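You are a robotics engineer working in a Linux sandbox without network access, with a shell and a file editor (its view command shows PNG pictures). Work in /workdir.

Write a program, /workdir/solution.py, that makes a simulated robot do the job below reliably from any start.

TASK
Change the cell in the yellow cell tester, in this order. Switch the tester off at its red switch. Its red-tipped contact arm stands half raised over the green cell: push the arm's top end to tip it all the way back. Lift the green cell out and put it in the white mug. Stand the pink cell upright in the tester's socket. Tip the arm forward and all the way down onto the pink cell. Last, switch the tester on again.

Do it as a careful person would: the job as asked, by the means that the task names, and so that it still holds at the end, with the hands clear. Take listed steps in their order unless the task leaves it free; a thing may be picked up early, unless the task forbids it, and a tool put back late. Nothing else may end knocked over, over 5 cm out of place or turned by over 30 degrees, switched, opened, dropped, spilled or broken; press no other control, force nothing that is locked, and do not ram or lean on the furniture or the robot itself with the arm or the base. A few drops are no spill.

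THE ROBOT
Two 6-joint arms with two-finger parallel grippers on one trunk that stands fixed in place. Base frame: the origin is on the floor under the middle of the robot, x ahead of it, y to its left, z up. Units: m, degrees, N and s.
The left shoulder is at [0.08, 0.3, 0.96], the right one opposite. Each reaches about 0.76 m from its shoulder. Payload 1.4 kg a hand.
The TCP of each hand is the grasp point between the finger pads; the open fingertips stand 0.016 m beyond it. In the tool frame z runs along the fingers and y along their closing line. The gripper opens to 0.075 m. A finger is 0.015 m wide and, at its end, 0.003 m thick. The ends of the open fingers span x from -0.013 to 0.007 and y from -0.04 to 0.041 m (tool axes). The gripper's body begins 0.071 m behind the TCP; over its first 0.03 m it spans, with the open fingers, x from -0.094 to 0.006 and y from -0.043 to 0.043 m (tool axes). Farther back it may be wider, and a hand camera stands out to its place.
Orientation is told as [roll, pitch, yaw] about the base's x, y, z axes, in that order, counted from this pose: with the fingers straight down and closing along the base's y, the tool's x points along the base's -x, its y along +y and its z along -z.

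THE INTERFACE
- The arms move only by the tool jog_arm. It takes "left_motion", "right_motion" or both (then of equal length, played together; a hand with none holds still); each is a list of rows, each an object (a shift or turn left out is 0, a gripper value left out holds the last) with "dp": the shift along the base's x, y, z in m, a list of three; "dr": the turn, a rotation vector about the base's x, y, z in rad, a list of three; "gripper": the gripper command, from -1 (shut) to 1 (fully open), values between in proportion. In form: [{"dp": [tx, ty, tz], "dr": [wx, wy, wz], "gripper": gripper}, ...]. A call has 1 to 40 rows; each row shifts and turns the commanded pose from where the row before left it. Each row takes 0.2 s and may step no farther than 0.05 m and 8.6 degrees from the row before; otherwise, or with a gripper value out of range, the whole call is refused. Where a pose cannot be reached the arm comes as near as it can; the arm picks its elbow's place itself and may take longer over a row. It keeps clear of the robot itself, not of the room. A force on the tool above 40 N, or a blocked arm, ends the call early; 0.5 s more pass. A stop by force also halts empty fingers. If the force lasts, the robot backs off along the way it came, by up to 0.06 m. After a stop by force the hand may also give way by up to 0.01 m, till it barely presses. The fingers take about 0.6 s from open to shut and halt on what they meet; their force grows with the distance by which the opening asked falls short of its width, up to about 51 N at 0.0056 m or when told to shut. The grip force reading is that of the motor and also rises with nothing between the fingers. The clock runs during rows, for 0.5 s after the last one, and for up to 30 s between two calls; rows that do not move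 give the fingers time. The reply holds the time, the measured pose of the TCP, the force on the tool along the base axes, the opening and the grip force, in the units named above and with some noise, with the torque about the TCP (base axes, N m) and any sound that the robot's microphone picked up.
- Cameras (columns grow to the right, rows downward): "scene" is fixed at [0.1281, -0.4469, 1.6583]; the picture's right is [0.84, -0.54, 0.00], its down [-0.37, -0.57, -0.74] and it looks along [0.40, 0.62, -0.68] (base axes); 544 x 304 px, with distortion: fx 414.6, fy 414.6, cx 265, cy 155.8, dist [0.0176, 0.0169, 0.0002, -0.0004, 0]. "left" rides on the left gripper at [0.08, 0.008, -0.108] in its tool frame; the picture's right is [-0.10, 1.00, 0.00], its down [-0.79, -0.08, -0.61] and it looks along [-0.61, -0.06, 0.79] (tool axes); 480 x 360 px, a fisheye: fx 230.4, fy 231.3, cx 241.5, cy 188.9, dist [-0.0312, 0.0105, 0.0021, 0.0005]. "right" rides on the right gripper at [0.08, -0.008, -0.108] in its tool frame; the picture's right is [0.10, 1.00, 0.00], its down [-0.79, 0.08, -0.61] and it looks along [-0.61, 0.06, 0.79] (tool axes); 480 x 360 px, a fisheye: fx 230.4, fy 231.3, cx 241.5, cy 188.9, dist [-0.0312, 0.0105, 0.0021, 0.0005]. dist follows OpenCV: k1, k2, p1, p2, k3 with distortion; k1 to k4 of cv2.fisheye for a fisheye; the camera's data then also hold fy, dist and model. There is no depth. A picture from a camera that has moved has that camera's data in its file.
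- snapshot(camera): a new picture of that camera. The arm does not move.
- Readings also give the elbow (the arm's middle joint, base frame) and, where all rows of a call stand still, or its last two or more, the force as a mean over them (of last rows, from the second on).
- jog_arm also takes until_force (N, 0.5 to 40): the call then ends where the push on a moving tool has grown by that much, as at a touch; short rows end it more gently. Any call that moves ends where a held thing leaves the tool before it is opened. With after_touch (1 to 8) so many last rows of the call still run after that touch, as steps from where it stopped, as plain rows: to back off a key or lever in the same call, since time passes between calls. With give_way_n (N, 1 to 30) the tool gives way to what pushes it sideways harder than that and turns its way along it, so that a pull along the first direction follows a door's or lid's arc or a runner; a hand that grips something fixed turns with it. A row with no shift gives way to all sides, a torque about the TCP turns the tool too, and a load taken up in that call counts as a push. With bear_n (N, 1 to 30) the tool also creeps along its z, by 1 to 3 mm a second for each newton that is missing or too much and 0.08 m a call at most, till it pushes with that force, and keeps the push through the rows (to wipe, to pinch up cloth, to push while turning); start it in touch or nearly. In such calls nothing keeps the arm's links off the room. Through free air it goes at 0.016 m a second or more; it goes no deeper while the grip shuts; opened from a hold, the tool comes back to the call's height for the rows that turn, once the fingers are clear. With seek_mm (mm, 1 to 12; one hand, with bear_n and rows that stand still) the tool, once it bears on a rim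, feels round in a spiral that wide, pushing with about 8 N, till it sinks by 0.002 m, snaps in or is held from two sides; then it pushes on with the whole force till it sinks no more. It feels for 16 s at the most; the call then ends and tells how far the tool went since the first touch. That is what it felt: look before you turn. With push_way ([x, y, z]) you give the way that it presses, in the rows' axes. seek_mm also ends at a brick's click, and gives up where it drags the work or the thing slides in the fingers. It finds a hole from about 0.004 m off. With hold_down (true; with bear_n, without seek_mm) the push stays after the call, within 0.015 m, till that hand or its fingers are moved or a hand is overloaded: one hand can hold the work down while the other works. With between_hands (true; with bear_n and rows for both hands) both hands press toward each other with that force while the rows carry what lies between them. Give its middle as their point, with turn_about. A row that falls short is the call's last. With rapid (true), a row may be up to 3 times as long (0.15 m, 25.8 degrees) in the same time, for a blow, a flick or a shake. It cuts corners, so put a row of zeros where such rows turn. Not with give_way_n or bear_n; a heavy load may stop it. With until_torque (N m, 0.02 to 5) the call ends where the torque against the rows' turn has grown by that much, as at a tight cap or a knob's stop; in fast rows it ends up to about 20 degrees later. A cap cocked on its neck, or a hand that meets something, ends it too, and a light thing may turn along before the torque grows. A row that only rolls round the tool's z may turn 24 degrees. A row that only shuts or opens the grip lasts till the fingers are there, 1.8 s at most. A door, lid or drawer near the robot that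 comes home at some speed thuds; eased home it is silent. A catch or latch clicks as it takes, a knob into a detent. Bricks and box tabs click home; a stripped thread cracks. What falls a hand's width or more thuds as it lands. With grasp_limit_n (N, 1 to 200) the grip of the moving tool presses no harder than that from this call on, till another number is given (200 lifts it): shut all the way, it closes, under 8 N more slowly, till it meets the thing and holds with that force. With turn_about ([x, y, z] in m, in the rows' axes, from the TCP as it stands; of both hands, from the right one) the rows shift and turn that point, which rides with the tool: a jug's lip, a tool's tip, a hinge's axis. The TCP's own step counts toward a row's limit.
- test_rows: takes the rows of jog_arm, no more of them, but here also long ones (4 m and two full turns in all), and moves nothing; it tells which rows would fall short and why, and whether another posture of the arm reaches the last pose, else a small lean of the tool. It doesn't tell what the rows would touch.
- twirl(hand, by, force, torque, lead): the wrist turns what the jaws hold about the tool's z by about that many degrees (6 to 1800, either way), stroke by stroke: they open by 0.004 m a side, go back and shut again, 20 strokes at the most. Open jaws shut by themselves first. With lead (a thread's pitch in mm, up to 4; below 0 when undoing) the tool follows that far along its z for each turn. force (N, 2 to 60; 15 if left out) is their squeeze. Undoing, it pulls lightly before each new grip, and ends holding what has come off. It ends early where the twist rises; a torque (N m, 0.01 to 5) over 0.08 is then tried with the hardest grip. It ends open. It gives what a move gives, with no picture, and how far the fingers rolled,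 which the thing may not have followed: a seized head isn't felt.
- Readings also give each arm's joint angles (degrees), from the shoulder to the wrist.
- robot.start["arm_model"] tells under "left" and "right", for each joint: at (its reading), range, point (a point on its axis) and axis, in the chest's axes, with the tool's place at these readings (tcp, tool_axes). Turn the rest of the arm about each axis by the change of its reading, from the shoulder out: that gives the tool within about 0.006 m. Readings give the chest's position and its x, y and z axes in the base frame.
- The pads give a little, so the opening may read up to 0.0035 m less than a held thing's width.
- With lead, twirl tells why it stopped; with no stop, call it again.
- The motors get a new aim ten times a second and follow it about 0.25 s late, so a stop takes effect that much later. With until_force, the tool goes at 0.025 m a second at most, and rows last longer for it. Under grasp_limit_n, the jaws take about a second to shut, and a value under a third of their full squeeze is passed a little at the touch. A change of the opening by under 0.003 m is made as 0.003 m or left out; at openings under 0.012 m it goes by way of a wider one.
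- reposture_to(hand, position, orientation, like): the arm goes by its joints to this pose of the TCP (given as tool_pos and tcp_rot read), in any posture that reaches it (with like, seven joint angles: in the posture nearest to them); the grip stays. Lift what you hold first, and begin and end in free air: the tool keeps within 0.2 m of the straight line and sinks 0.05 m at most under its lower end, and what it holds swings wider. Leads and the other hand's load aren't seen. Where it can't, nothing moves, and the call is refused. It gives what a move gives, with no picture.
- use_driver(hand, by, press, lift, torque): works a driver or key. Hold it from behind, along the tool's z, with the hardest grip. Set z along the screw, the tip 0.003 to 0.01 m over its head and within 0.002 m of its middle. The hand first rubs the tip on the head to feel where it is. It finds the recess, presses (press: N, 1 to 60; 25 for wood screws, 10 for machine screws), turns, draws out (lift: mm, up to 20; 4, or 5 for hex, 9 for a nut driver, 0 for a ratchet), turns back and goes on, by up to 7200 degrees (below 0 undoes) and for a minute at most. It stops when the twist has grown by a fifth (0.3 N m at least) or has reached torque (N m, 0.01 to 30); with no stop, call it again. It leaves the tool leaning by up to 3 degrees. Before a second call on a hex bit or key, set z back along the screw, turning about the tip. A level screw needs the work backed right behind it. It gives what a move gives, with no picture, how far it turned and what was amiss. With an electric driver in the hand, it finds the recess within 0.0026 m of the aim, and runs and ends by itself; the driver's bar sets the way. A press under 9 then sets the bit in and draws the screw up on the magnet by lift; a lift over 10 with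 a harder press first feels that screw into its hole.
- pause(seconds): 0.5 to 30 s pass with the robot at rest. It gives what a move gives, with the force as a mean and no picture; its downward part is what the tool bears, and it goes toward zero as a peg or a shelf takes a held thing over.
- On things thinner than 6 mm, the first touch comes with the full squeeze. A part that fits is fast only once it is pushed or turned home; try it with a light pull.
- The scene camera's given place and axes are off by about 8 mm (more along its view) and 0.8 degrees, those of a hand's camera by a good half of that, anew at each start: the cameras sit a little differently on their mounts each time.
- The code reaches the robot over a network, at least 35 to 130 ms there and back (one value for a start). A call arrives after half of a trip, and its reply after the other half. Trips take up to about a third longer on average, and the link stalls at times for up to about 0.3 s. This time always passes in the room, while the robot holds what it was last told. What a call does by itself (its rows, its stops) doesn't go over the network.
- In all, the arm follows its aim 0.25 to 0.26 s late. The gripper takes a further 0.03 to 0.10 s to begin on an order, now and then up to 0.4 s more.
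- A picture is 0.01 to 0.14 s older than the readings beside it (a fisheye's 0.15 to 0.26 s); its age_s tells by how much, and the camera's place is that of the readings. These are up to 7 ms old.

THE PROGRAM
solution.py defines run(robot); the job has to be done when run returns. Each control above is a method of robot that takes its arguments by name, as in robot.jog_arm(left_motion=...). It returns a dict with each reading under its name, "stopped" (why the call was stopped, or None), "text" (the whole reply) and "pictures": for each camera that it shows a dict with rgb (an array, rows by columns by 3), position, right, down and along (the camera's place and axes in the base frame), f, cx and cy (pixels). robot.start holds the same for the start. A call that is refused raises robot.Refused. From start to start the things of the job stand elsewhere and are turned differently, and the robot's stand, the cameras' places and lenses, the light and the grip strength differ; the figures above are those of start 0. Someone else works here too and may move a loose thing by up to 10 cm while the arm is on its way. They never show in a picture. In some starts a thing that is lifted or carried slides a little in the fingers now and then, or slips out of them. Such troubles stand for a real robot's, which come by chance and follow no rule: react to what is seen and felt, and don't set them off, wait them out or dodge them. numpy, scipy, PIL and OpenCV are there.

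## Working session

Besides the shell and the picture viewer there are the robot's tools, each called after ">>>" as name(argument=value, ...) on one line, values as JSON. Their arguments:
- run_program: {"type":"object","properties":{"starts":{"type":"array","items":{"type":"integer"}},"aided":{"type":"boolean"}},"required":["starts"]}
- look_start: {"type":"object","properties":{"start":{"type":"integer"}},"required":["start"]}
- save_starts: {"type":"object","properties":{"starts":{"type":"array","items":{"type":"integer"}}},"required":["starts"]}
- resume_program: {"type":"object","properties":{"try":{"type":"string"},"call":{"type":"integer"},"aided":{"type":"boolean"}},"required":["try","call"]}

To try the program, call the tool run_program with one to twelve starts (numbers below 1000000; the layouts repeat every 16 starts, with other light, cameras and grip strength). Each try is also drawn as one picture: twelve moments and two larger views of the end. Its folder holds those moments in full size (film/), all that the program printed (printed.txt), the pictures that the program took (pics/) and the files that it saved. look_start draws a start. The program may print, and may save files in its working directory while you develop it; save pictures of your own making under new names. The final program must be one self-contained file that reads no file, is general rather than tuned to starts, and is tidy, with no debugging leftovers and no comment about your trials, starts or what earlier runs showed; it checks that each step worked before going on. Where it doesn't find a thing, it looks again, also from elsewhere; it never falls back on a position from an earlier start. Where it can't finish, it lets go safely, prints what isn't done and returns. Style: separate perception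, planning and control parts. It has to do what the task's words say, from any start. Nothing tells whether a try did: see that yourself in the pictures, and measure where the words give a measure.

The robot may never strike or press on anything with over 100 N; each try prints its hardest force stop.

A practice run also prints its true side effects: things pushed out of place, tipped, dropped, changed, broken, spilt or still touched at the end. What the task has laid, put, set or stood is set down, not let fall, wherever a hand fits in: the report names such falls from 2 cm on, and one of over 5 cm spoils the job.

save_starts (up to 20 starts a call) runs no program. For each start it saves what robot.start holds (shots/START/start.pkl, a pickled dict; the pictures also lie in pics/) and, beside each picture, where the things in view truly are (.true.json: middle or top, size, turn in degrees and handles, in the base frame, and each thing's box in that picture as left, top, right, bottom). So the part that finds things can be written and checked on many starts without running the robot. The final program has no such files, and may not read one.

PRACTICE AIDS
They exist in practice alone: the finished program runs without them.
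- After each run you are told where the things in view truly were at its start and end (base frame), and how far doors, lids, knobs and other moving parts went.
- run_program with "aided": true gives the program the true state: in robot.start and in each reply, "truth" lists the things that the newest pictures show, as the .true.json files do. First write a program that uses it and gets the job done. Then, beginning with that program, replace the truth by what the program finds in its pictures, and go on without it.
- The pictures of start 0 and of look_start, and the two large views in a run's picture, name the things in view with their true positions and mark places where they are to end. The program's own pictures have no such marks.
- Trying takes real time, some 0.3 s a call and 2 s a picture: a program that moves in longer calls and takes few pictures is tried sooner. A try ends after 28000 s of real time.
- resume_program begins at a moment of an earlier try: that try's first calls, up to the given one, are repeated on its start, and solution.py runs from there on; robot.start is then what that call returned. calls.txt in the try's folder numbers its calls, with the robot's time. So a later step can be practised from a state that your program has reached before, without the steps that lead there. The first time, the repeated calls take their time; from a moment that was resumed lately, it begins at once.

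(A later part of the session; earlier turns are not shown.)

View /workdir/my/hands.png

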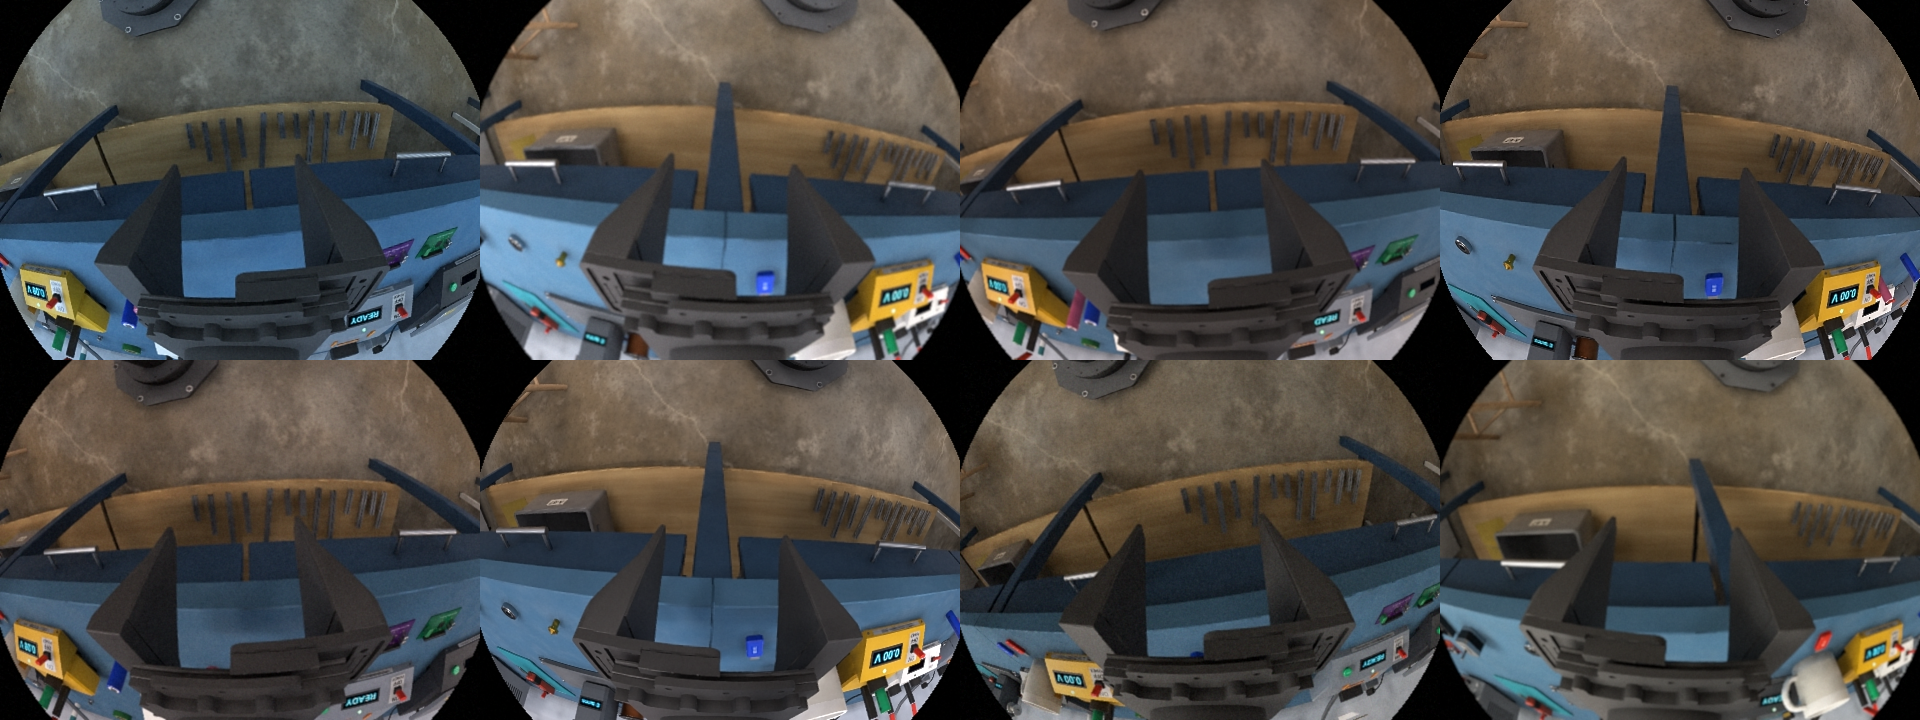

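```bash
cd /workdir; mkdir -p dev; cat > dev/kin.py <<'EOF'
import numpy as np
from scipy.spatial.transform import Rotation as Rot
R0=np.diag([-1.,1.,-1.])
def rv(v): return Rot.from_rotvec(v).as_matrix()
def logr(R): return Rot.from_matrix(R).as_rotvec()
def rpy(r): return Rot.from_euler('xyz',r,degrees=True).as_matrix()@R0
def aim(az,pitch,roll=0):
    return rv([0,0,np.radians(az)])@rv([0,-np.radians(pitch),0])@R0@rv([0,0,np.radians(roll)])
class Kin:
    def __init__(s,start,side):
        m=start['arm_model'][side]; c=np.array(start['chest position']); A=np.array(start['chest axes']).T
        idx=[i for i,a in enumerate(m['axis']) if np.linalg.norm(a)>.5]; s.idx=idx
        s.at=np.radians(np.array(m['at'])[idx]); s.lim=np.radians(np.array(m['range'])[idx])
        s.pt=np.array(m['point'])[idx]@A.T+c; ax=np.array(m['axis'])[idx]@A.T; s.ax=ax/np.linalg.norm(ax,axis=1)[:,None]
        s.tcp=A@np.array(m['tcp'])+c; U,_,V=np.linalg.svd(A@np.array(m['tool_axes']).T); s.R=U@V
    def fk(s,q,full=False):
        R=np.eye(3);t=np.zeros(3);P=[];X=[]
        for i in range(6):
            P.append(R@s.pt[i]+t);X.append(R@s.ax[i])
            Ri=rv(s.ax[i]*(q[i]-s.at[i])); t=t+R@(s.pt[i]-Ri@s.pt[i]); R=R@Ri
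        if full: return R@s.tcp+t,R@s.R,np.array(P),np.array(X)
        return R@s.tcp+t,R@s.R
    def ik(s,p,R,q=None):
        q=s.at.copy() if q is None else q.copy()
        for it in range(100):
            pp,RR,P,X=s.fk(q,True); e=np.r_[p-pp,0.2*logr(R@RR.T)]
            if np.linalg.norm(e)<1e-5: break
            J=np.vstack([np.cross(X,pp-P).T,0.2*X.T])
            d=J.T@np.linalg.solve(J@J.T+1e-4*np.eye(6),e); d*=min(1,.3/np.abs(d).max())
            q=np.clip(q+d,s.lim[:,0],s.lim[:,1])
        return q,np.linalg.norm(e)
EOF
cat > dev/t1.py <<'EOF'
import sys; sys.path.insert(0,'/workdir/dev')
from kin import *
import pickle
np.set_printoptions(precision=0,suppress=True,linewidth=150)
d=pickle.load(open('/workdir/shots/0/start.pkl','rb'))
K={s:Kin(d,s) for s in ['left','right']}
for name,p in [('socket',[.63,-.03,.965]),('socket up',[.63,-.03,1.01]),('armtop',[.68,-.03,1.035]),('switch',[.55,.011,.915]),('mug',[.615,-.178,.93]),('socket10',[.68,.07,.965]),('armtop10',[.73,.07,1.035]),('mug10',[.665,-.078,.93]),('sw10',[.6,.111,.915])]:
  for s in K:
    out=[]
    az0=np.degrees(np.arctan2(p[1]-K[s].pt[0][1],p[0]-.06))
    for az in [az0,0]:
        for th in range(0,100,5):
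            q,e=K[s].ik(np.array(p),aim(az,th))
            if e<1e-3: out.append(f'az {az:.0f} th {th} q {np.degrees(q)}');break
    print(name,s,out)
EOF
python3 dev/t1.py
```

```text
socket left ['az -30 th 55 q [30. 55. 43. 27. 90. -0.]', 'az 0 th 60 q [ 36.  59.  37.  29. 121.  20.]']
socket right ['az 25 th 45 q [25. 62. 22. 51. 90.  0.]', 'az 0 th 50 q [ 30.  58.  33.  43. 112.  20.]']
socket up left ['az -30 th 60 q [30. 50. 44. 25. 90. -0.]', 'az 0 th 65 q [ 37.  55.  38.  27. 123.  18.]']
socket up right ['az 25 th 50 q [25. 56. 26. 48. 90.  0.]', 'az 0 th 55 q [ 30.  54.  33.  42. 115.  19.]']
armtop left ['az -28 th 70 q [28. 60. 29. 21. 90. -0.]', 'az 0 th 80 q [ 35.  59.  39.   4. 125.   7.]']
armtop right ['az 24 th 65 q [24. 53. 37. 25. 90. -0.]', 'az 0 th 70 q [ 29.  54.  39.  19. 117.  11.]']
switch left ['az -31 th 30 q [31. 55. 41. 54. 90. -0.]', 'az 0 th 30 q [ 33.  63.  25.  66. 106.  29.]']
switch right ['az 32 th 30 q [32. 62. 27. 61. 90.  0.]', 'az 0 th 35 q [ 36.  59.  34.  57. 110.  31.]']
mug left ['az -41 th 70 q [41. 71. 31.  8. 90. -0.]']
mug right ['az 12 th 30 q [12. 56. 35. 59. 90.  0.]', 'az 0 th 30 q [13. 58. 33. 60. 97. 12.]']
socket10 left ['az -20 th 55 q [20. 56. 40. 29. 90. -0.]', 'az 0 th 55 q [ 24.  63.  27.  38. 110.  15.]']
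socket10 right ['az 31 th 70 q [31. 65. 35. 10. 90. -0.]', 'az 0 th 80 q [ 39.  71.  32.   0. 128.   8.]']
armtop10 left ['az -19 th 70 q [19. 67. 14. 29. 90. -0.]', 'az 0 th 75 q [ 24.  62.  29.  15. 113.   7.]']
armtop10 right ['az 29 th 95 q [ 29.  71.  29. -16.  90.  -0.]']
mug10 left ['az -32 th 65 q [32. 66. 36. 13. 90. -0.]', 'az 0 th 75 q [ 40.  71.  34.   4. 128.  12.]']
mug10 right ['az 20 th 45 q [20. 66. 22. 46. 90.  0.]', 'az 0 th 50 q [ 24.  59.  39.  35. 108.  16.]']
sw10 left ['az -19 th 30 q [19. 57. 38. 56. 90. -0.]', 'az 0 th 30 q [ 21.  60.  32.  60. 100.  18.]']
sw10 right ['az 37 th 55 q [37. 63. 39. 23. 90.  0.]', 'az 0 th 65 q [ 45.  68.  34.  22. 130.  23.]']
```

```bash
cd /workdir; cat > dev/base.py <<'EOF'
import sys; sys.path.insert(0,'/workdir/dev')
from kin import *
import pickle, os, time
np.set_printoptions(precision=4,suppress=True,linewidth=170)
class Dev:
    def __init__(s,robot):
        s.r=robot; s.last=robot.start; s.log=[]
        s.cmd={h:s.pose(h) for h in ['left','right']}
    def pose(s,h): return np.array(s.last[h+'_tool_pos']),rpy(s.last[h+'_tcp_rot'])
    def rows(s,h,p,R,step=.03,ang=6,n=None):
        p0,R0_=s.cmd[h]; dp=np.array(p)-p0; dr=logr(R@R0_.T)
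        n=n or int(max(1,np.ceil(np.linalg.norm(dp)/step),np.ceil(np.degrees(np.linalg.norm(dr))/ang)))
        s.cmd[h]=(np.array(p,float),R)
        return [{'dp':list(map(float,dp/n)),'dr':list(map(float,dr/n))} for _ in range(n)]
    def go(s,h,p,R=None,grip=None,step=.03,wait=0,**kw):
        R=s.cmd[h][1] if R is None else R
        rows=s.rows(h,p,R,step)+[{'dp':[0,0,0]} for _ in range(wait)]
        if grip is not None:
            for r in rows: r['gripper']=grip
        s.last=s.r.jog_arm(**{h+'_motion':rows},**kw); s.rep(h); return s.last
    def rep(s,h):
        p,R=s.pose(h)
        print(h,'t',s.last['time'],'cmd',s.cmd[h][0],'err mm',np.round((p-s.cmd[h][0])*1e3,1),'deg',np.round(np.degrees(logr(R@s.cmd[h][1].T)),1),'F',s.last[h+'_wrist_force'],'q',s.last[h+'_joint angles'],'open',s.last[h+'_opening'],s.last['stopped'],list(s.last.get('pictures',{})))
    def snap(s,cam,tag=''):
        r=s.r.snapshot(camera=cam); s.log.append((tag,cam,r,s.last)); return r
    def save(s,name='log.pkl'): pickle.dump((s.r.start,s.log),open(name,'wb'))
EOF
cat > solution.py <<'EOF'
import sys; sys.path.insert(0,'/workdir/dev')
from base import *
def run(robot):
    D=Dev(robot); print(os.getcwd())
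    for h,sg in [('left',1),('right',-1)]:
        r=D.go(h,[.38,.3*sg,1.06])
    print(r['text']); print(r.keys())
    D.go('left',D.cmd['left'][0]); D.go('left',D.cmd['left'][0]); D.go('left',D.cmd['left'][0],wait=4)
    D.snap('scene')
    print(D.log[-1][2]['text'],D.log[-1][2].keys())
    D.go('right',[.50,-.14,1.08],aim(30,30),wait=2); D.snap('right')
    D.go('left',[.50,.16,1.08],aim(-35,30),wait=2); D.snap('left'); D.snap('right'); D.snap('scene')
    D.go('left',[.45,.25,1.1],aim(-35,30),wait=2); D.snap('left')
    D.go('right',[.55,-.03,1.06],aim(0,35),wait=2); D.snap('right')
    D.go('right',[.55,-.06,1.01],aim(25,50),wait=2); D.snap('right'); D.snap('left')
    D.go('right',[.585,-.05,.975],aim(25,60),wait=2); D.snap('right'); D.snap('left'); D.snap('scene')
    D.go('right',[.585,-.05,.975],aim(25,60),grip=-1,wait=4); D.snap('right')
    D.go('right',[.5,-.2,1.06],aim(25,40),wait=2); D.snap('right')
    D.save()
EOF
```

```text
(no output)
```

>>> run_program(starts=[0], aided=true)

```text
start 0: the program ran to its end; ended at 24 s after 27 calls; force stops 0; side effects: none; picture: runs/002_start0/film.png
truly, at the start (base frame, m): cell tester power switch middle [0.556, 0.011, 0.914], turned to 44.0 degrees (shut 0.0, open 44.0); cell tester contact arm middle [0.644, -0.03, 1.004], turned to 44.9 degrees (shut 0.0, open 100.0); lithium cell middle [0.63, -0.03, 0.943], turned 0.0 degrees; blank mug middle [0.615, -0.178, 0.907], turned 0.0 degrees; lithium cell middle [0.504, 0.202, 0.893], turned -34.0 degrees; cell tester socket top [0.63, -0.03, 0.91], turned -90.0 degrees; memory stick middle [0.556, -0.249, 0.864], turned -80.0 degrees; memory stick middle [0.537, -0.185, 0.864], turned -74.0 degrees; lithium cell middle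 [0.55, 0.16, 0.893], turned 0.0 degrees; brass nozzle middle [0.54, -0.5, 0.869], turned 0.0 degrees; unprogrammed circuit board middle [0.56, 0.48, 0.866], turned -83.0 degrees; file dock start button middle [0.674, -0.284, 0.9], slid to -0.0 (shut 0.0, open 0.004); cell charger power switch middle [0.687, 0.244, 0.905], turned to -0.0 degrees (shut 0.0, open 44.0); programming jig start button middle [0.679, 0.41, 0.9], slid to -0.0 (shut 0.0, open 0.004); pasted circuit board middle [0.56, 0.58, 0.866], turned -90.0 degrees; ball bearing middle [0.54, -0.6, 0.865], turned 0.0 degrees
truly, at the end (base frame, m): cell tester power switch middle [0.556, 0.011, 0.914], turned to 44.0 degrees (shut 0.0, open 44.0); cell tester contact arm middle [0.644, -0.03, 1.004], turned to 44.9 degrees (shut 0.0, open 100.0); lithium cell middle [0.63, -0.03, 0.943], turned 0.0 degrees; blank mug middle [0.615, -0.178, 0.907], turned 0.0 degrees; lithium cell middle [0.504, 0.202, 0.893], turned -34.0 degrees; cell tester socket top [0.63, -0.03, 0.91], turned -90.0 degrees; memory stick middle [0.537, -0.185, 0.864], turned -74.0 degrees; memory stick middle [0.556, -0.249, 0.864], turned -80.0 degrees; lithium cell middle [0.55, 0.16, 0.893], turned 0.0 degrees; file dock start button middle [0.674, -0.284, 0.9], slid to -0.0 (shut 0.0, open 0.004); cell tester middle [0.607, -0.03, 0.918], turned -90.0 degrees; cell charger power switch middle [0.687, 0.244, 0.905], turned to -0.0 degrees (shut 0.0, open 44.0); programming jig start button middle [0.679, 0.41, 0.9], slid to -0.0 (shut 0.0, open 0.004); unprogrammed circuit board middle [0.56, 0.48, 0.866], turned -83.0 degrees; cell charger middle [0.757, 0.2, 0.918], turned -90.0 degrees; cell charger left contact arm middle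 [0.828, 0.245, 1.014], turned to 100.0 degrees (shut 0.0, open 100.0)
truly, parts that move: cell tester power switch turns from 0 (shut) to 44 (open) degrees: 44 at the start, 44 to 44 on the way, 44 at the end; cell tester contact arm turns from 0 (shut) to 100 (open) degrees: 44.9 at the start, 44.9 to 44.9 on the way, 44.9 at the end; file dock start button slides from 0 (shut) to 4 (open) mm: -0 at the start, -0 to -0 on the way, -0 at the end; cell charger power switch turns from 0 (shut) to 44 (open) degrees: -0 at the start, -0 to -0 on the way, -0 at the end; programming jig start button slides from 0 (shut) to 4 (open) mm: -0 at the start, -0 to -0 on the way, -0 at the end; electronics bench second drawer slides from 0 (shut) to 340 (open) mm: 0 at the start, 0 to 0 on the way, 0 at the end; cell charger right contact arm turns from 0 (shut) to 100 (open) degrees: 100 at the start, 100 to 100 on the way, 100 at the end; cell charger left contact arm turns from 0 (shut) to 100 (open) degrees: 100 at the start, 100 to 100 on the way, 100 at the end
[120.0, -120.0]
chest position: [0.0001, 0.0, 0.96]
chest axes: [[1.0, 0.0, 0.0], [0.0, 1.0, 0.0], [0.0, 0.0, 1.0]]
dict_keys(['stopped', 'text', 'time', 'left_tool_pos', 'left_tcp_rot', 'left_wrist_force', 'left_wrist_torque', 'left_opening', 'left_grip_force', 'left_joint angles', 'left_elbow', 'right_tool_pos', 'right_tcp_rot', 'right_wrist_force', 'right_wrist_torque', 'right_opening', 'right_grip_force', 'right_joint angles', 'right_elbow', 'right hand out of reach, approached as far as the arm can', "right joints allow a turn about the tool's z of", 'chest position', 'chest axes', 'truth', 'pictures'])
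left t 4.0 cmd [0.38 0.3  1.06] err mm [  4.1  -1.  -48.8] deg [0.  0.8 0.1] F [-0.8, 0.2, -2.4] q [0.2, 22.9, 0.0, 69.9, 87.7, 90.0, -0.3] open 0.0751 None []
left t 4.8 cmd [0.38 0.3  1.06] err mm [  4.2  -0.9 -48.8] deg [0.  0.8 0.1] F [-1.7, -0.5, -2.5] q [0.2, 22.9, 0.0, 69.9, 87.7, 90.0, -0.3] open 0.0751 None []
left t 6.4 cmd [0.38 0.3  1.06] err mm [  4.2  -0.9 -48.7] deg [0.  0.8 0.1] F [-1.3, 0.2, -2.1] q [0.2, 22.9, 0.0, 69.9, 87.7, 90.0, -0.3] open 0.0751 None []
taken dict_keys(['stopped', 'text', 'taken', 'truth', 'pictures'])
right t 9.0 cmd [ 0.5  -0.14  1.08] err mm [  2.3  -1.7 -40.1] deg [-0.  -0.3 -0.5] F [-0.5, 0.2, 1.3] q [18.7, 29.0, 0.0, 56.6, 64.5, 84.7, -9.5] open 0.0751 None []
left t 11.7 cmd [0.5  0.16 1.08] err mm [  1.1   1.5 -41.7] deg [-0.1  0.2  0.5] F [-3.3, 1.6, -2.5] q [15.6, 28.1, 0.0, 58.0, 65.4, 80.6, -16.4] open 0.0751 None []
left t 13.8 cmd [0.45 0.25 1.1 ] err mm [  7.9  -1.  -45.9] deg [-0.   0.   0.5] F [4.6, -0.2, 3.1] q [4.0, 14.7, 0.0, 72.7, 66.2, 75.3, -27.1] open 0.0751 None []
right t 15.6 cmd [ 0.55 -0.03  1.06] err mm [ -8.  -24.6 -34.4] deg [0.3 0.5 6.9] F [-1.8, -2.3, 0.3] q [29.2, 54.4, 0.0, 16.7, 76.4, 102.1, 18.9] open 0.0751 None []
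right t 17.7 cmd [ 0.55 -0.06  1.01] err mm [ -8.  -23.3 -44.5] deg [-2.6  0.7  6. ] F [4.2, 2.8, 2.0] q [23.4, 24.7, 0.0, 88.4, 18.9, 85.7, -6.6] open 0.0751 None []
right t 19.4 cmd [ 0.585 -0.05   0.975] err mm [ -8.  -23.4 -31.1] deg [-2.9 -0.7  5.6] F [-0.1, 1.1, 2.0] q [22.6, 28.1, 0.0, 96.1, -3.4, 84.6, -6.6] open 0.0751 None []
right t 21.7 cmd [ 0.585 -0.05   0.975] err mm [ -8.  -23.5 -32.5] deg [-2.9 -0.8  5.6] F [-0.1, 0.4, 0.7] q [22.6, 28.2, 0.0, 96.4, -3.8, 84.6, -6.6] open 0.0 None []
right t 24.2 cmd [ 0.5  -0.2   1.06] err mm [ -9.1 -23.3 -47.3] deg [-1.6  1.3  6.2] F [-1.3, 0.8, -2.6] q [6.6, 12.9, 0.0, 87.8, 43.6, 75.7, -20.2] open 0.0 None []
```

```bash
cd /workdir; ls runs/002_start0 runs/002_start0/pics; head -c 2500 runs/002_start0/printed.txt; cat > dev/mont.py <<'EOF'
import sys,pickle,cv2,numpy as np
def mont(ims,cols,out,scale=1):
    H=max(i.shape[0] for i in ims);W=max(i.shape[1] for i in ims)
    ims=[np.pad(i,((0,H-i.shape[0]),(0,W-i.shape[1]),(0,0))) for i in ims]
    while len(ims)%cols: ims.append(ims[0]*0)
    m=np.vstack([np.hstack(ims[i:i+cols]) for i in range(0,len(ims),cols)])
    if scale!=1: m=cv2.resize(m,None,fx=scale,fy=scale,interpolation=cv2.INTER_CUBIC if scale>1 else cv2.INTER_AREA)
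    cv2.imwrite(out,m)
if __name__=='__main__':
    st,log=pickle.load(open(sys.argv[1],'rb')); ims=[]
    sel=[int(a) for a in sys.argv[4:]] or range(len(log))
    for i in sel:
        tag,cam,r,last=log[i]
        im=r['pictures'][cam]['rgb'][:,:,::-1]
        if cam!='scene': im=im[::-1,::-1]
        im=im.copy(); cv2.putText(im,f'{i} {cam} {tag}',(5,15),0,.5,(0,255,255),1); ims.append(im)
    mont(ims,int(sys.argv[2]),'/workdir/my/m.png',float(sys.argv[3]))
EOF
python3 dev/mont.py runs/002_start0/log.pkl 3 1 1 2 3 4 6 7 8 9 10 11 12 13
```

```text
runs/002_start0:
calls.txt
film
film.png
log.pkl
pics
printed.txt
solution.py

runs/002_start0/pics:
000_left.json
000_left.png
000_right.json
000_right.png
000_scene.json
000_scene.png
007_scene.json
007_scene.png
009_right.json
009_right.png
012_left.json
012_left.png
013_right.json
013_right.png
014_scene.json
014_scene.png
016_left.json
016_left.png
018_right.json
018_right.png
021_right.json
021_right.png
022_left.json
022_left.png
024_right.json
024_right.png
025_left.json
025_left.png
026_scene.json
026_scene.png
028_right.json
028_right.png
030_right.json
030_right.png
/workdir/runs/002_start0
left t 1.6 cmd [0.38 0.3  1.06] err mm [  4.  -1. -49.] deg [0.  0.9 0.1] F [-2.2, -0.2, -3.7] q [0.2, 22.9, 0.0, 70.0, 87.7, 90.0, -0.3] open 0.0751 None []
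right t 3.2 cmd [ 0.38 -0.3   1.06] err mm [  3.7  -0.1 -48.9] deg [-0.   0.8  0.1] F [-1.6, -0.7, -3.2] q [-0.2, 22.9, 0.0, 70.0, 87.8, 89.6, -0.3] open 0.0751 None []
time: 3.2
left_tool_pos: [0.3841, 0.299, 1.0111]
left_tcp_rot: [0.0, 0.5, -0.5]
left_wrist_force: [-1.8, -0.8, -2.8]
left_wrist_torque: [0.0, -0.07, 0.05]
left_opening: 0.0751
left_grip_force: 0.0
left_joint angles: [0.2, 22.9, 0.0, 70.0, 87.7, 90.0, -0.3]
left_elbow: [0.1831, 0.3, 1.2031]
right_tool_pos: [0.3837, -0.3001, 1.0111]
right_tcp_rot: [0.4, 0.6, 0.1]
right_wrist_force: [-1.6, -0.7, -3.2]
right_wrist_torque: [0.0, -0.09, 0.03]
right_opening: 0.0751
right_grip_force: 0.1
right_joint angles: [-0.2, 22.9, 0.0, 70.0, 87.8, 89.6, -0.3]
right_elbow: [0.1829, -0.3001, 1.2029]
right hand out of reach, approached as far as the arm can: row 5 (row 5: joint 4 at its end (1 is at the shoulder); short by 0.014 m and 0.0 degrees)
right joints allow a turn about the tool's z of: [120.0, -120.0]
chest position: [0.0001, 0.0, 0.96]
chest axes: [[1.0, 0.0, 0.0], [0.0, 1.0, 0.0], [0.0, 0.0, 1.0]]
dict_keys(['stopped', 'text', 'time', 'left_tool_pos', 'left_tcp_rot', 'left_wrist_force', 'left_wrist_torque', 'left_opening', 'left_grip_force', 'left_joint angles', 'left_elbow', 'right_tool_pos', 'right_tcp_rot', 'right_wrist_force', 'right_wrist_torque', 'right_opening', 'right_grip_force', 'right_joint angles', 'right_elbow', 'right hand out of reach, approached as far as the arm can', "right joints allow a turn about the tool's z of", 'chest position', 'chest axes', 'truth', 'pictures'])
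left t 4.0 cmd [0.38 0.3  1.06] err mm [  4.1  -1.  -48.8] deg [0.  0.8 0.1] F [-0.8, 0.2, -2.4] q [0.2, 22.9, 0.0, 69.9, 87.7, 90.0, -0.3] open 0.0751 None []
left t 4.8 cmd [0.38 0.3  1.06] err mm [  4.2  -0.9 -48.8] deg [0.  0.8 0.1] F [-1.7, -0.5, -2.5] q [0.2, 22.9, 0.0, 69.9, 87.7, 90.0, -0.3] open 0.0751 None []
left t 6.4 cmd [0.38 0.3  1.06] err mm [  4.2  -0.9 -48.7] deg [0.  0.8 0.1] F [-1.3, 0.2, -2.1] q [0.2, 22.9, 0.0, 69.9, 87.7, 90.0, -0.3] open 0.0751 None []
taken dict_keys(['stopped', 'text', 'taken', 'truth', 'pictures'])
right t 9.0 cmd [ 0.5  -0.14  1.08] err mm [  2.3  -1.7 -40.1] deg [-0.  -0.3 -0.5] F [-0.5, 0.2, 1.3] q [18.7, 29.0, 0.0, 56.6, 64.5, 84.7, -9.5] open 0.0751 None []
left t 11.7 cmd [0.5  0.16 1.08]
```

View /workdir/my/m.png

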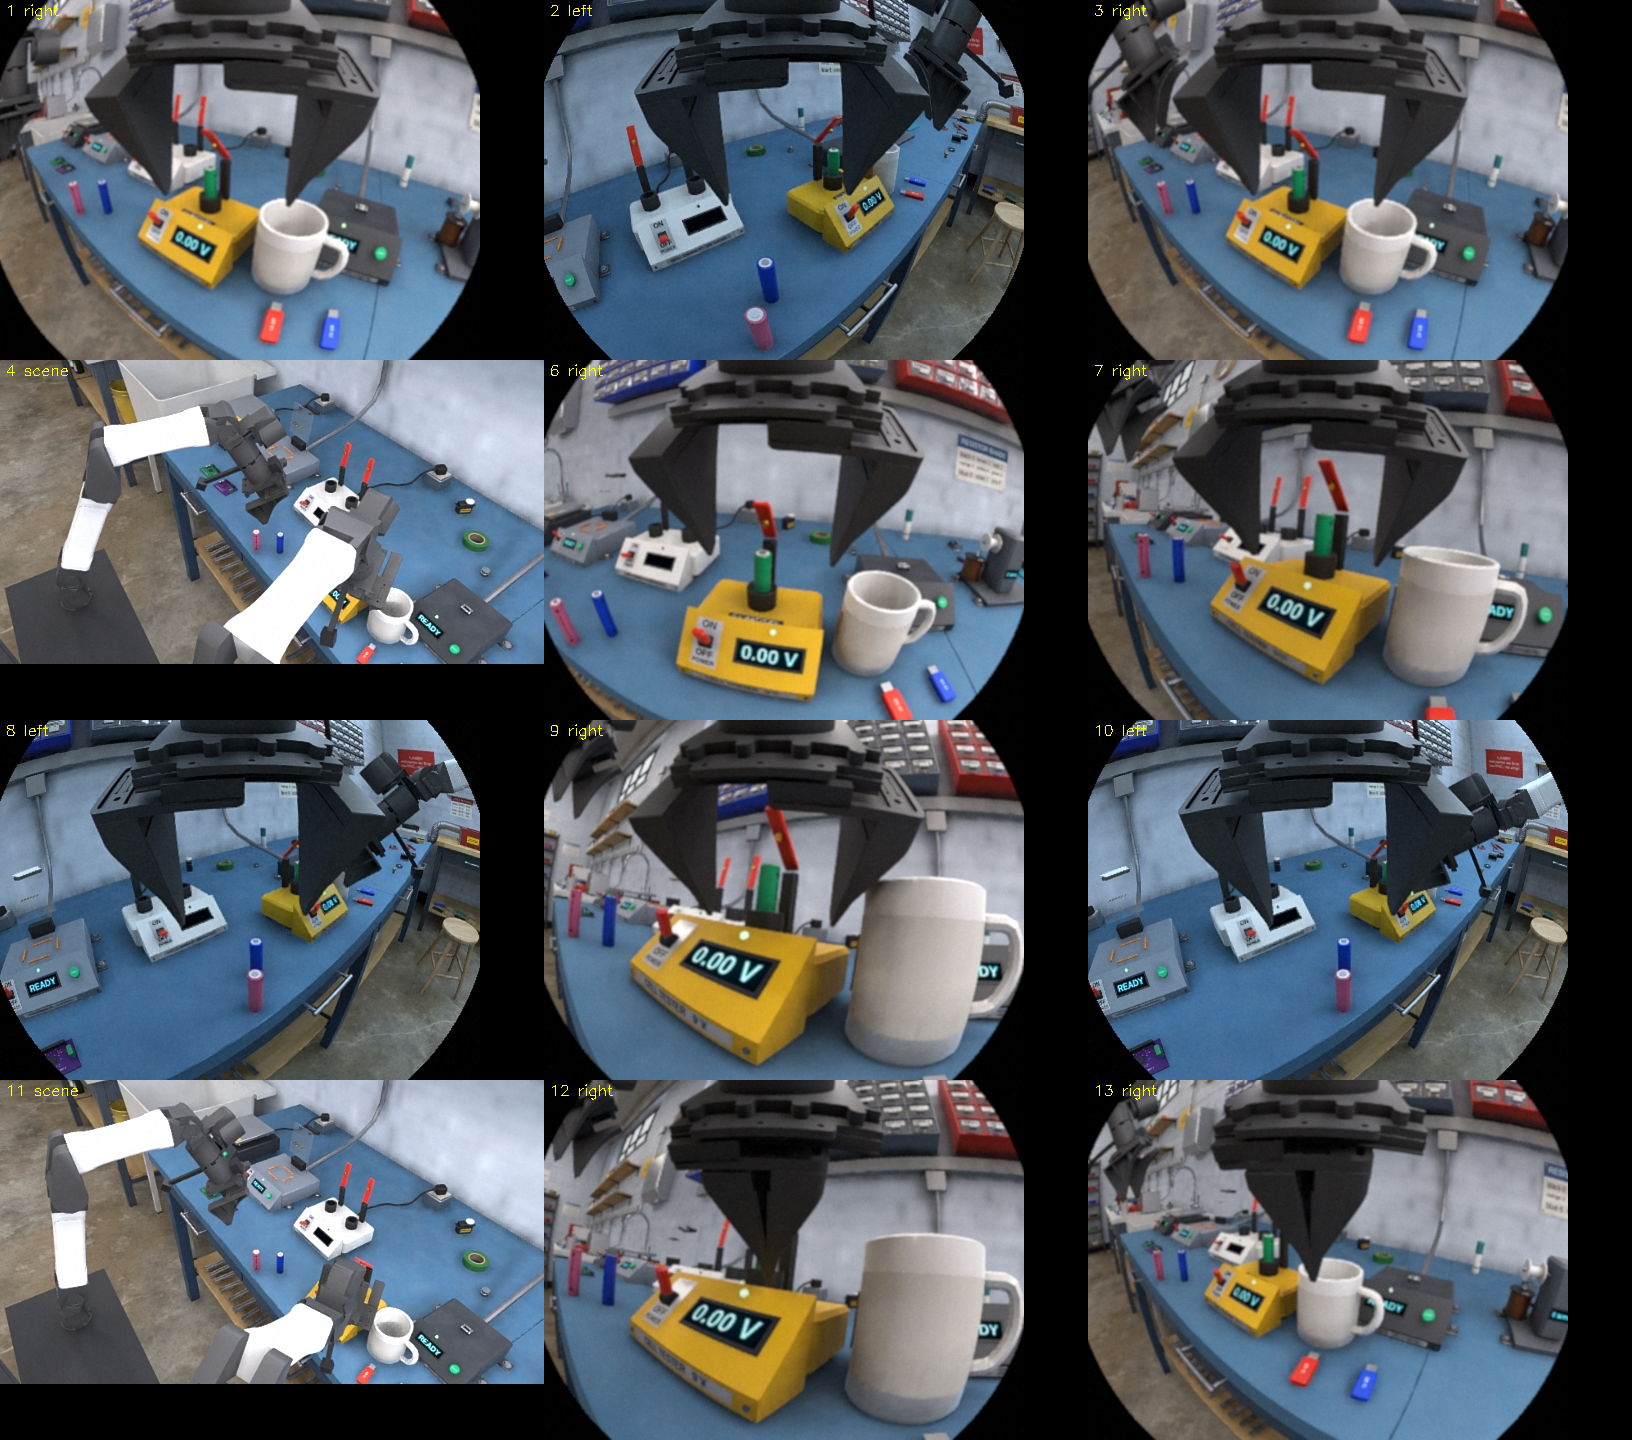

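View /workdir/runs/002_start0/film.png

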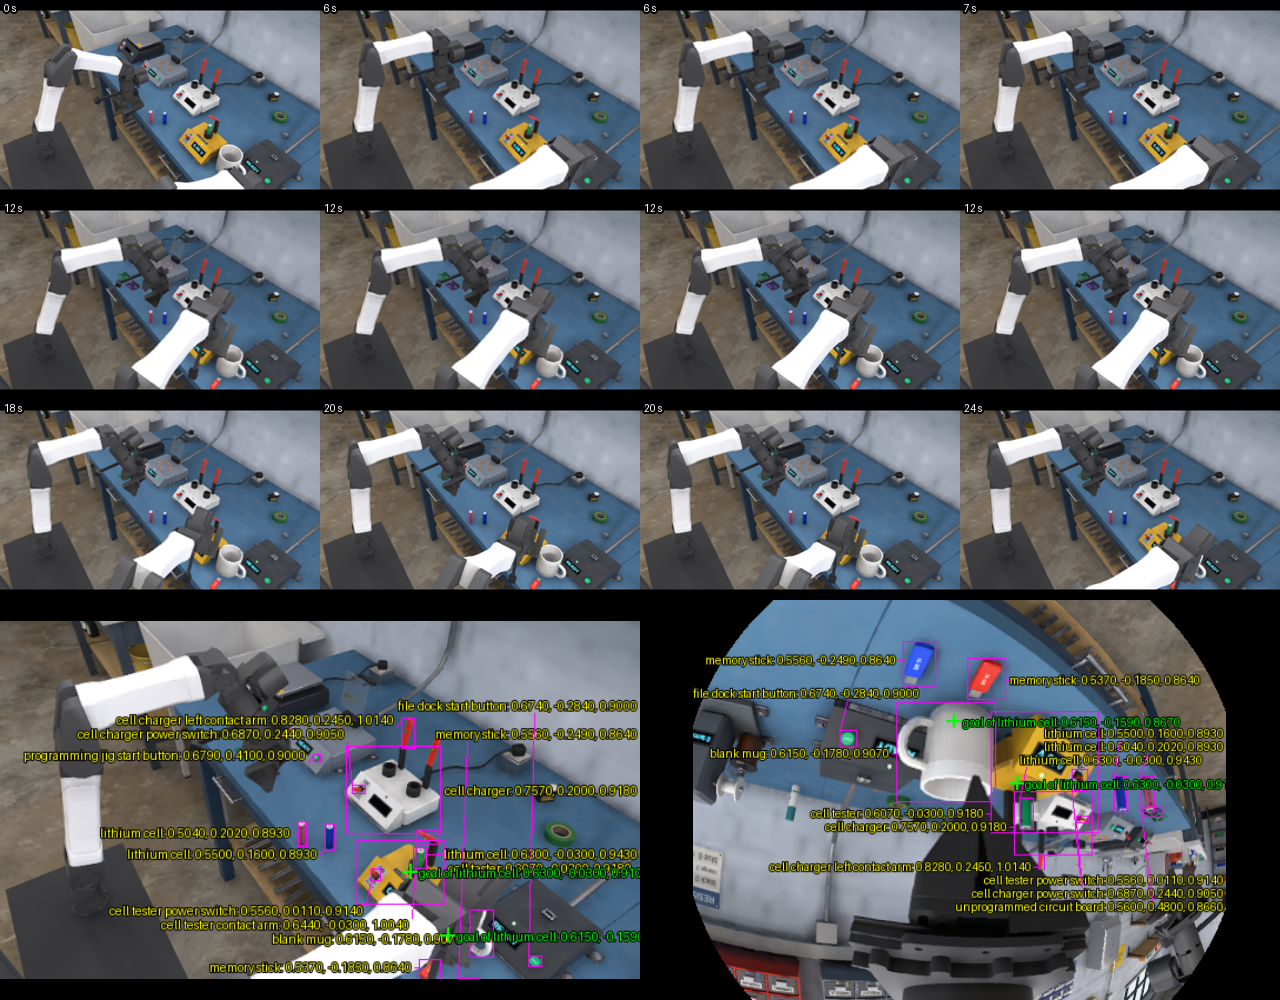

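```bash
cd /workdir; ls runs/002_start0/film; python3 -c "
import cv2,glob,pickle,numpy as np
for f in sorted(glob.glob('runs/002_start0/film/*'))[:2]: print(f,cv2.imread(f).shape)
for i in range(16):
    d=pickle.load(open(f'shots/{i}/start.pkl','rb'))
    o=[]
    for c in ['left','right']:
        g=cv2.cvtColor(d['pictures'][c]['rgb'],cv2.COLOR_RGB2GRAY).astype(np.float32)[60:300,60:420]
        a=np.hypot(cv2.Sobel(g,-1,1,0),cv2.Sobel(g,-1,0,1)); g2=cv2.GaussianBlur(g,(0,0),2); b=np.hypot(cv2.Sobel(g2,-1,1,0),cv2.Sobel(g2,-1,0,1))
        o.append((round(float(np.percentile(a,99)/np.percentile(b,99)),2),int(g.mean())))
    print(i,o,end='; ')
"; head -12 runs/002_start0/calls.txt | cut -c1-200
```

```text
00_0s.png
01_6s.png
02_6s.png
03_7s.png
04_12s.png
05_12s.png
06_12s.png
07_12s.png
08_18s.png
09_20s.png
10_20s.png
11_24s.png
runs/002_start0/film/00_0s.png (400, 640, 3)
runs/002_start0/film/01_6s.png (400, 640, 3)
0 [(2.38, 66), (1.81, 85)]; 1 [(1.87, 65), (2.64, 69)]; 2 [(2.04, 77), (2.53, 81)]; 3 [(2.25, 81), (1.93, 90)]; 4 [(2.16, 81), (2.41, 83)]; 5 [(2.02, 65), (2.4, 74)]; 6 [(2.14, 76), (2.25, 74)]; 7 [(2.09, 94), (1.82, 94)]; 8 [(2.17, 98), (2.2, 88)]; 9 [(2.47, 70), (2.21, 75)]; 10 [(2.14, 60), (1.9, 72)]; 11 [(2.12, 72), (2.24, 81)]; 12 [(2.13, 45), (2.24, 70)]; 13 [(1.91, 103), (2.24, 106)]; 14 [(2.1, 78), (2.45, 77)]; 15 [(2.16, 97), (1.93, 85)]; 1 1.6 s jog_arm
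2 3.2 s jog_arm
3 4.0 s jog_arm
4 4.8 s jog_arm
5 6.4 s jog_arm
6 6.5 s snapshot
7 9.0 s jog_arm
8 9.1 s snapshot
9 11.7 s jog_arm
10 11.8 s snapshot
11 11.9 s snapshot
12 12.0 s snapshot
```

```bash
cd /workdir; cat >> dev/base.py <<'EOF'
class Dev2(Dev):
    def __init__(s,robot):
        super().__init__(robot); s.K={h:Kin(robot.start,h) for h in ['left','right']}; s.q={h:s.K[h].at.copy() for h in s.K}
    def mv(s,h,p,R=None,grip=None,wait=2,dry=False):
        R=s.cmd[h][1] if R is None else R
        K=s.K[h]; q1,e=K.ik(np.array(p,float),R,s.q[h])
        if e>1e-3: print('unreachable',h,p,e); return False
        q0=s.q[h]; n=int(max(1,np.ceil(np.abs(q1-q0).max()/np.radians(4))))
        rows=[]
        for i in range(1,n+1): rows+=s.rows(h,*K.fk(q0+(q1-q0)*i/n))
        rows+=[{'dp':[0,0,0]} for _ in range(wait)]
        if grip is not None:
            for r in rows: r['gripper']=grip
        s.q[h]=q1
        if dry: return True
        while rows:
            s.last=s.r.jog_arm(**{h+'_motion':rows[:40]}); rows=rows[40:]
        s.rep(h); return True
EOF
cat > solution.py <<'EOF'
import sys; sys.path.insert(0,'/workdir/dev')
from base import *
def run(robot):
    D=Dev2(robot)
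    def view(h,p,az,th,roll=0,others=(),grip=None):
        if D.mv(h,p,aim(az,th,roll),grip=grip,wait=4 if grip is not None else 2):
            for c in (h,)+tuple(others): D.snap(c,f'{az} {th}')
    for h,sg in [('left',1),('right',-1)]:
        D.mv(h,[.39,.3*sg,.98],aim(0,5)); D.mv(h,[.42,.3*sg,1.06],aim(0,30))
    view('right',[.57,-.05,1.06],25,48)
    view('right',[.56,-.03,1.02],0,42)
    view('right',[.56,-.03,0.98],0,42)
    view('right',[.55,0.0,0.97],20,40)
    view('right',[.58,-.03,1.0],25,55)
    view('right',[.58,-.05,1.0],50,60)
    view('right',[.55,-.05,1.08],25,50)
    view('right',[.62,-.1,1.07],60,65)
    view('right',[.55,-.17,1.03],10,38)
    view('right',[.45,-.2,1.08],25,40)
    view('left',[.56,.06,1.05],-30,40)
    view('left',[.58,.03,1.01],-50,50)
    view('left',[.60,.04,1.01],-75,60)
    view('left',[.62,.06,1.04],-85,62)
    view('left',[.56,.0,1.00],-10,45)
    view('left',[.45,.1,1.08],-30,40)
    # the hands seen by each other
    view('left',[.42,.10,1.16],-80,70)
    view('right',[.50,-.05,1.12],0,60,others=['left','scene'])
    view('right',[.50,-.05,1.12],0,60,others=['left'],grip=-1)
    view('right',[.50,-.05,1.12],0,60,roll=80,others=['left'],grip=-1)
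    view('right',[.50,-.05,1.12],0,60,roll=80,others=['left'],grip=1)
    view('right',[.50,-.05,1.12],0,60,roll=-80,others=['left'],grip=1)
    D.save()
EOF
cat > dev/dry.py <<'EOF'
import sys,pickle; sys.path.insert(0,'/workdir'); sys.path.insert(0,'/workdir/dev')
import base,solution
class R:
    start=pickle.load(open('/workdir/shots/1/start.pkl','rb'))
    def jog_arm(s,**k): return s.start
    def snapshot(s,**k): return s.start
base.Dev.rep=lambda s,h:None; base.Dev.save=lambda s:None
solution.run(R())
EOF
python3 dev/dry.py
```

```text
unreachable left [0.62, 0.06, 1.04] 0.031676356680171554
```

```bash
cd /workdir; sed -i "s/view('left',\[.62,.06,1.04\],-85,62)/view('left',[.60,.07,1.03],-85,70)/" solution.py; python3 dev/dry.py
```

```text
unreachable left [0.6, 0.07, 1.03] 0.004780208091246786
```

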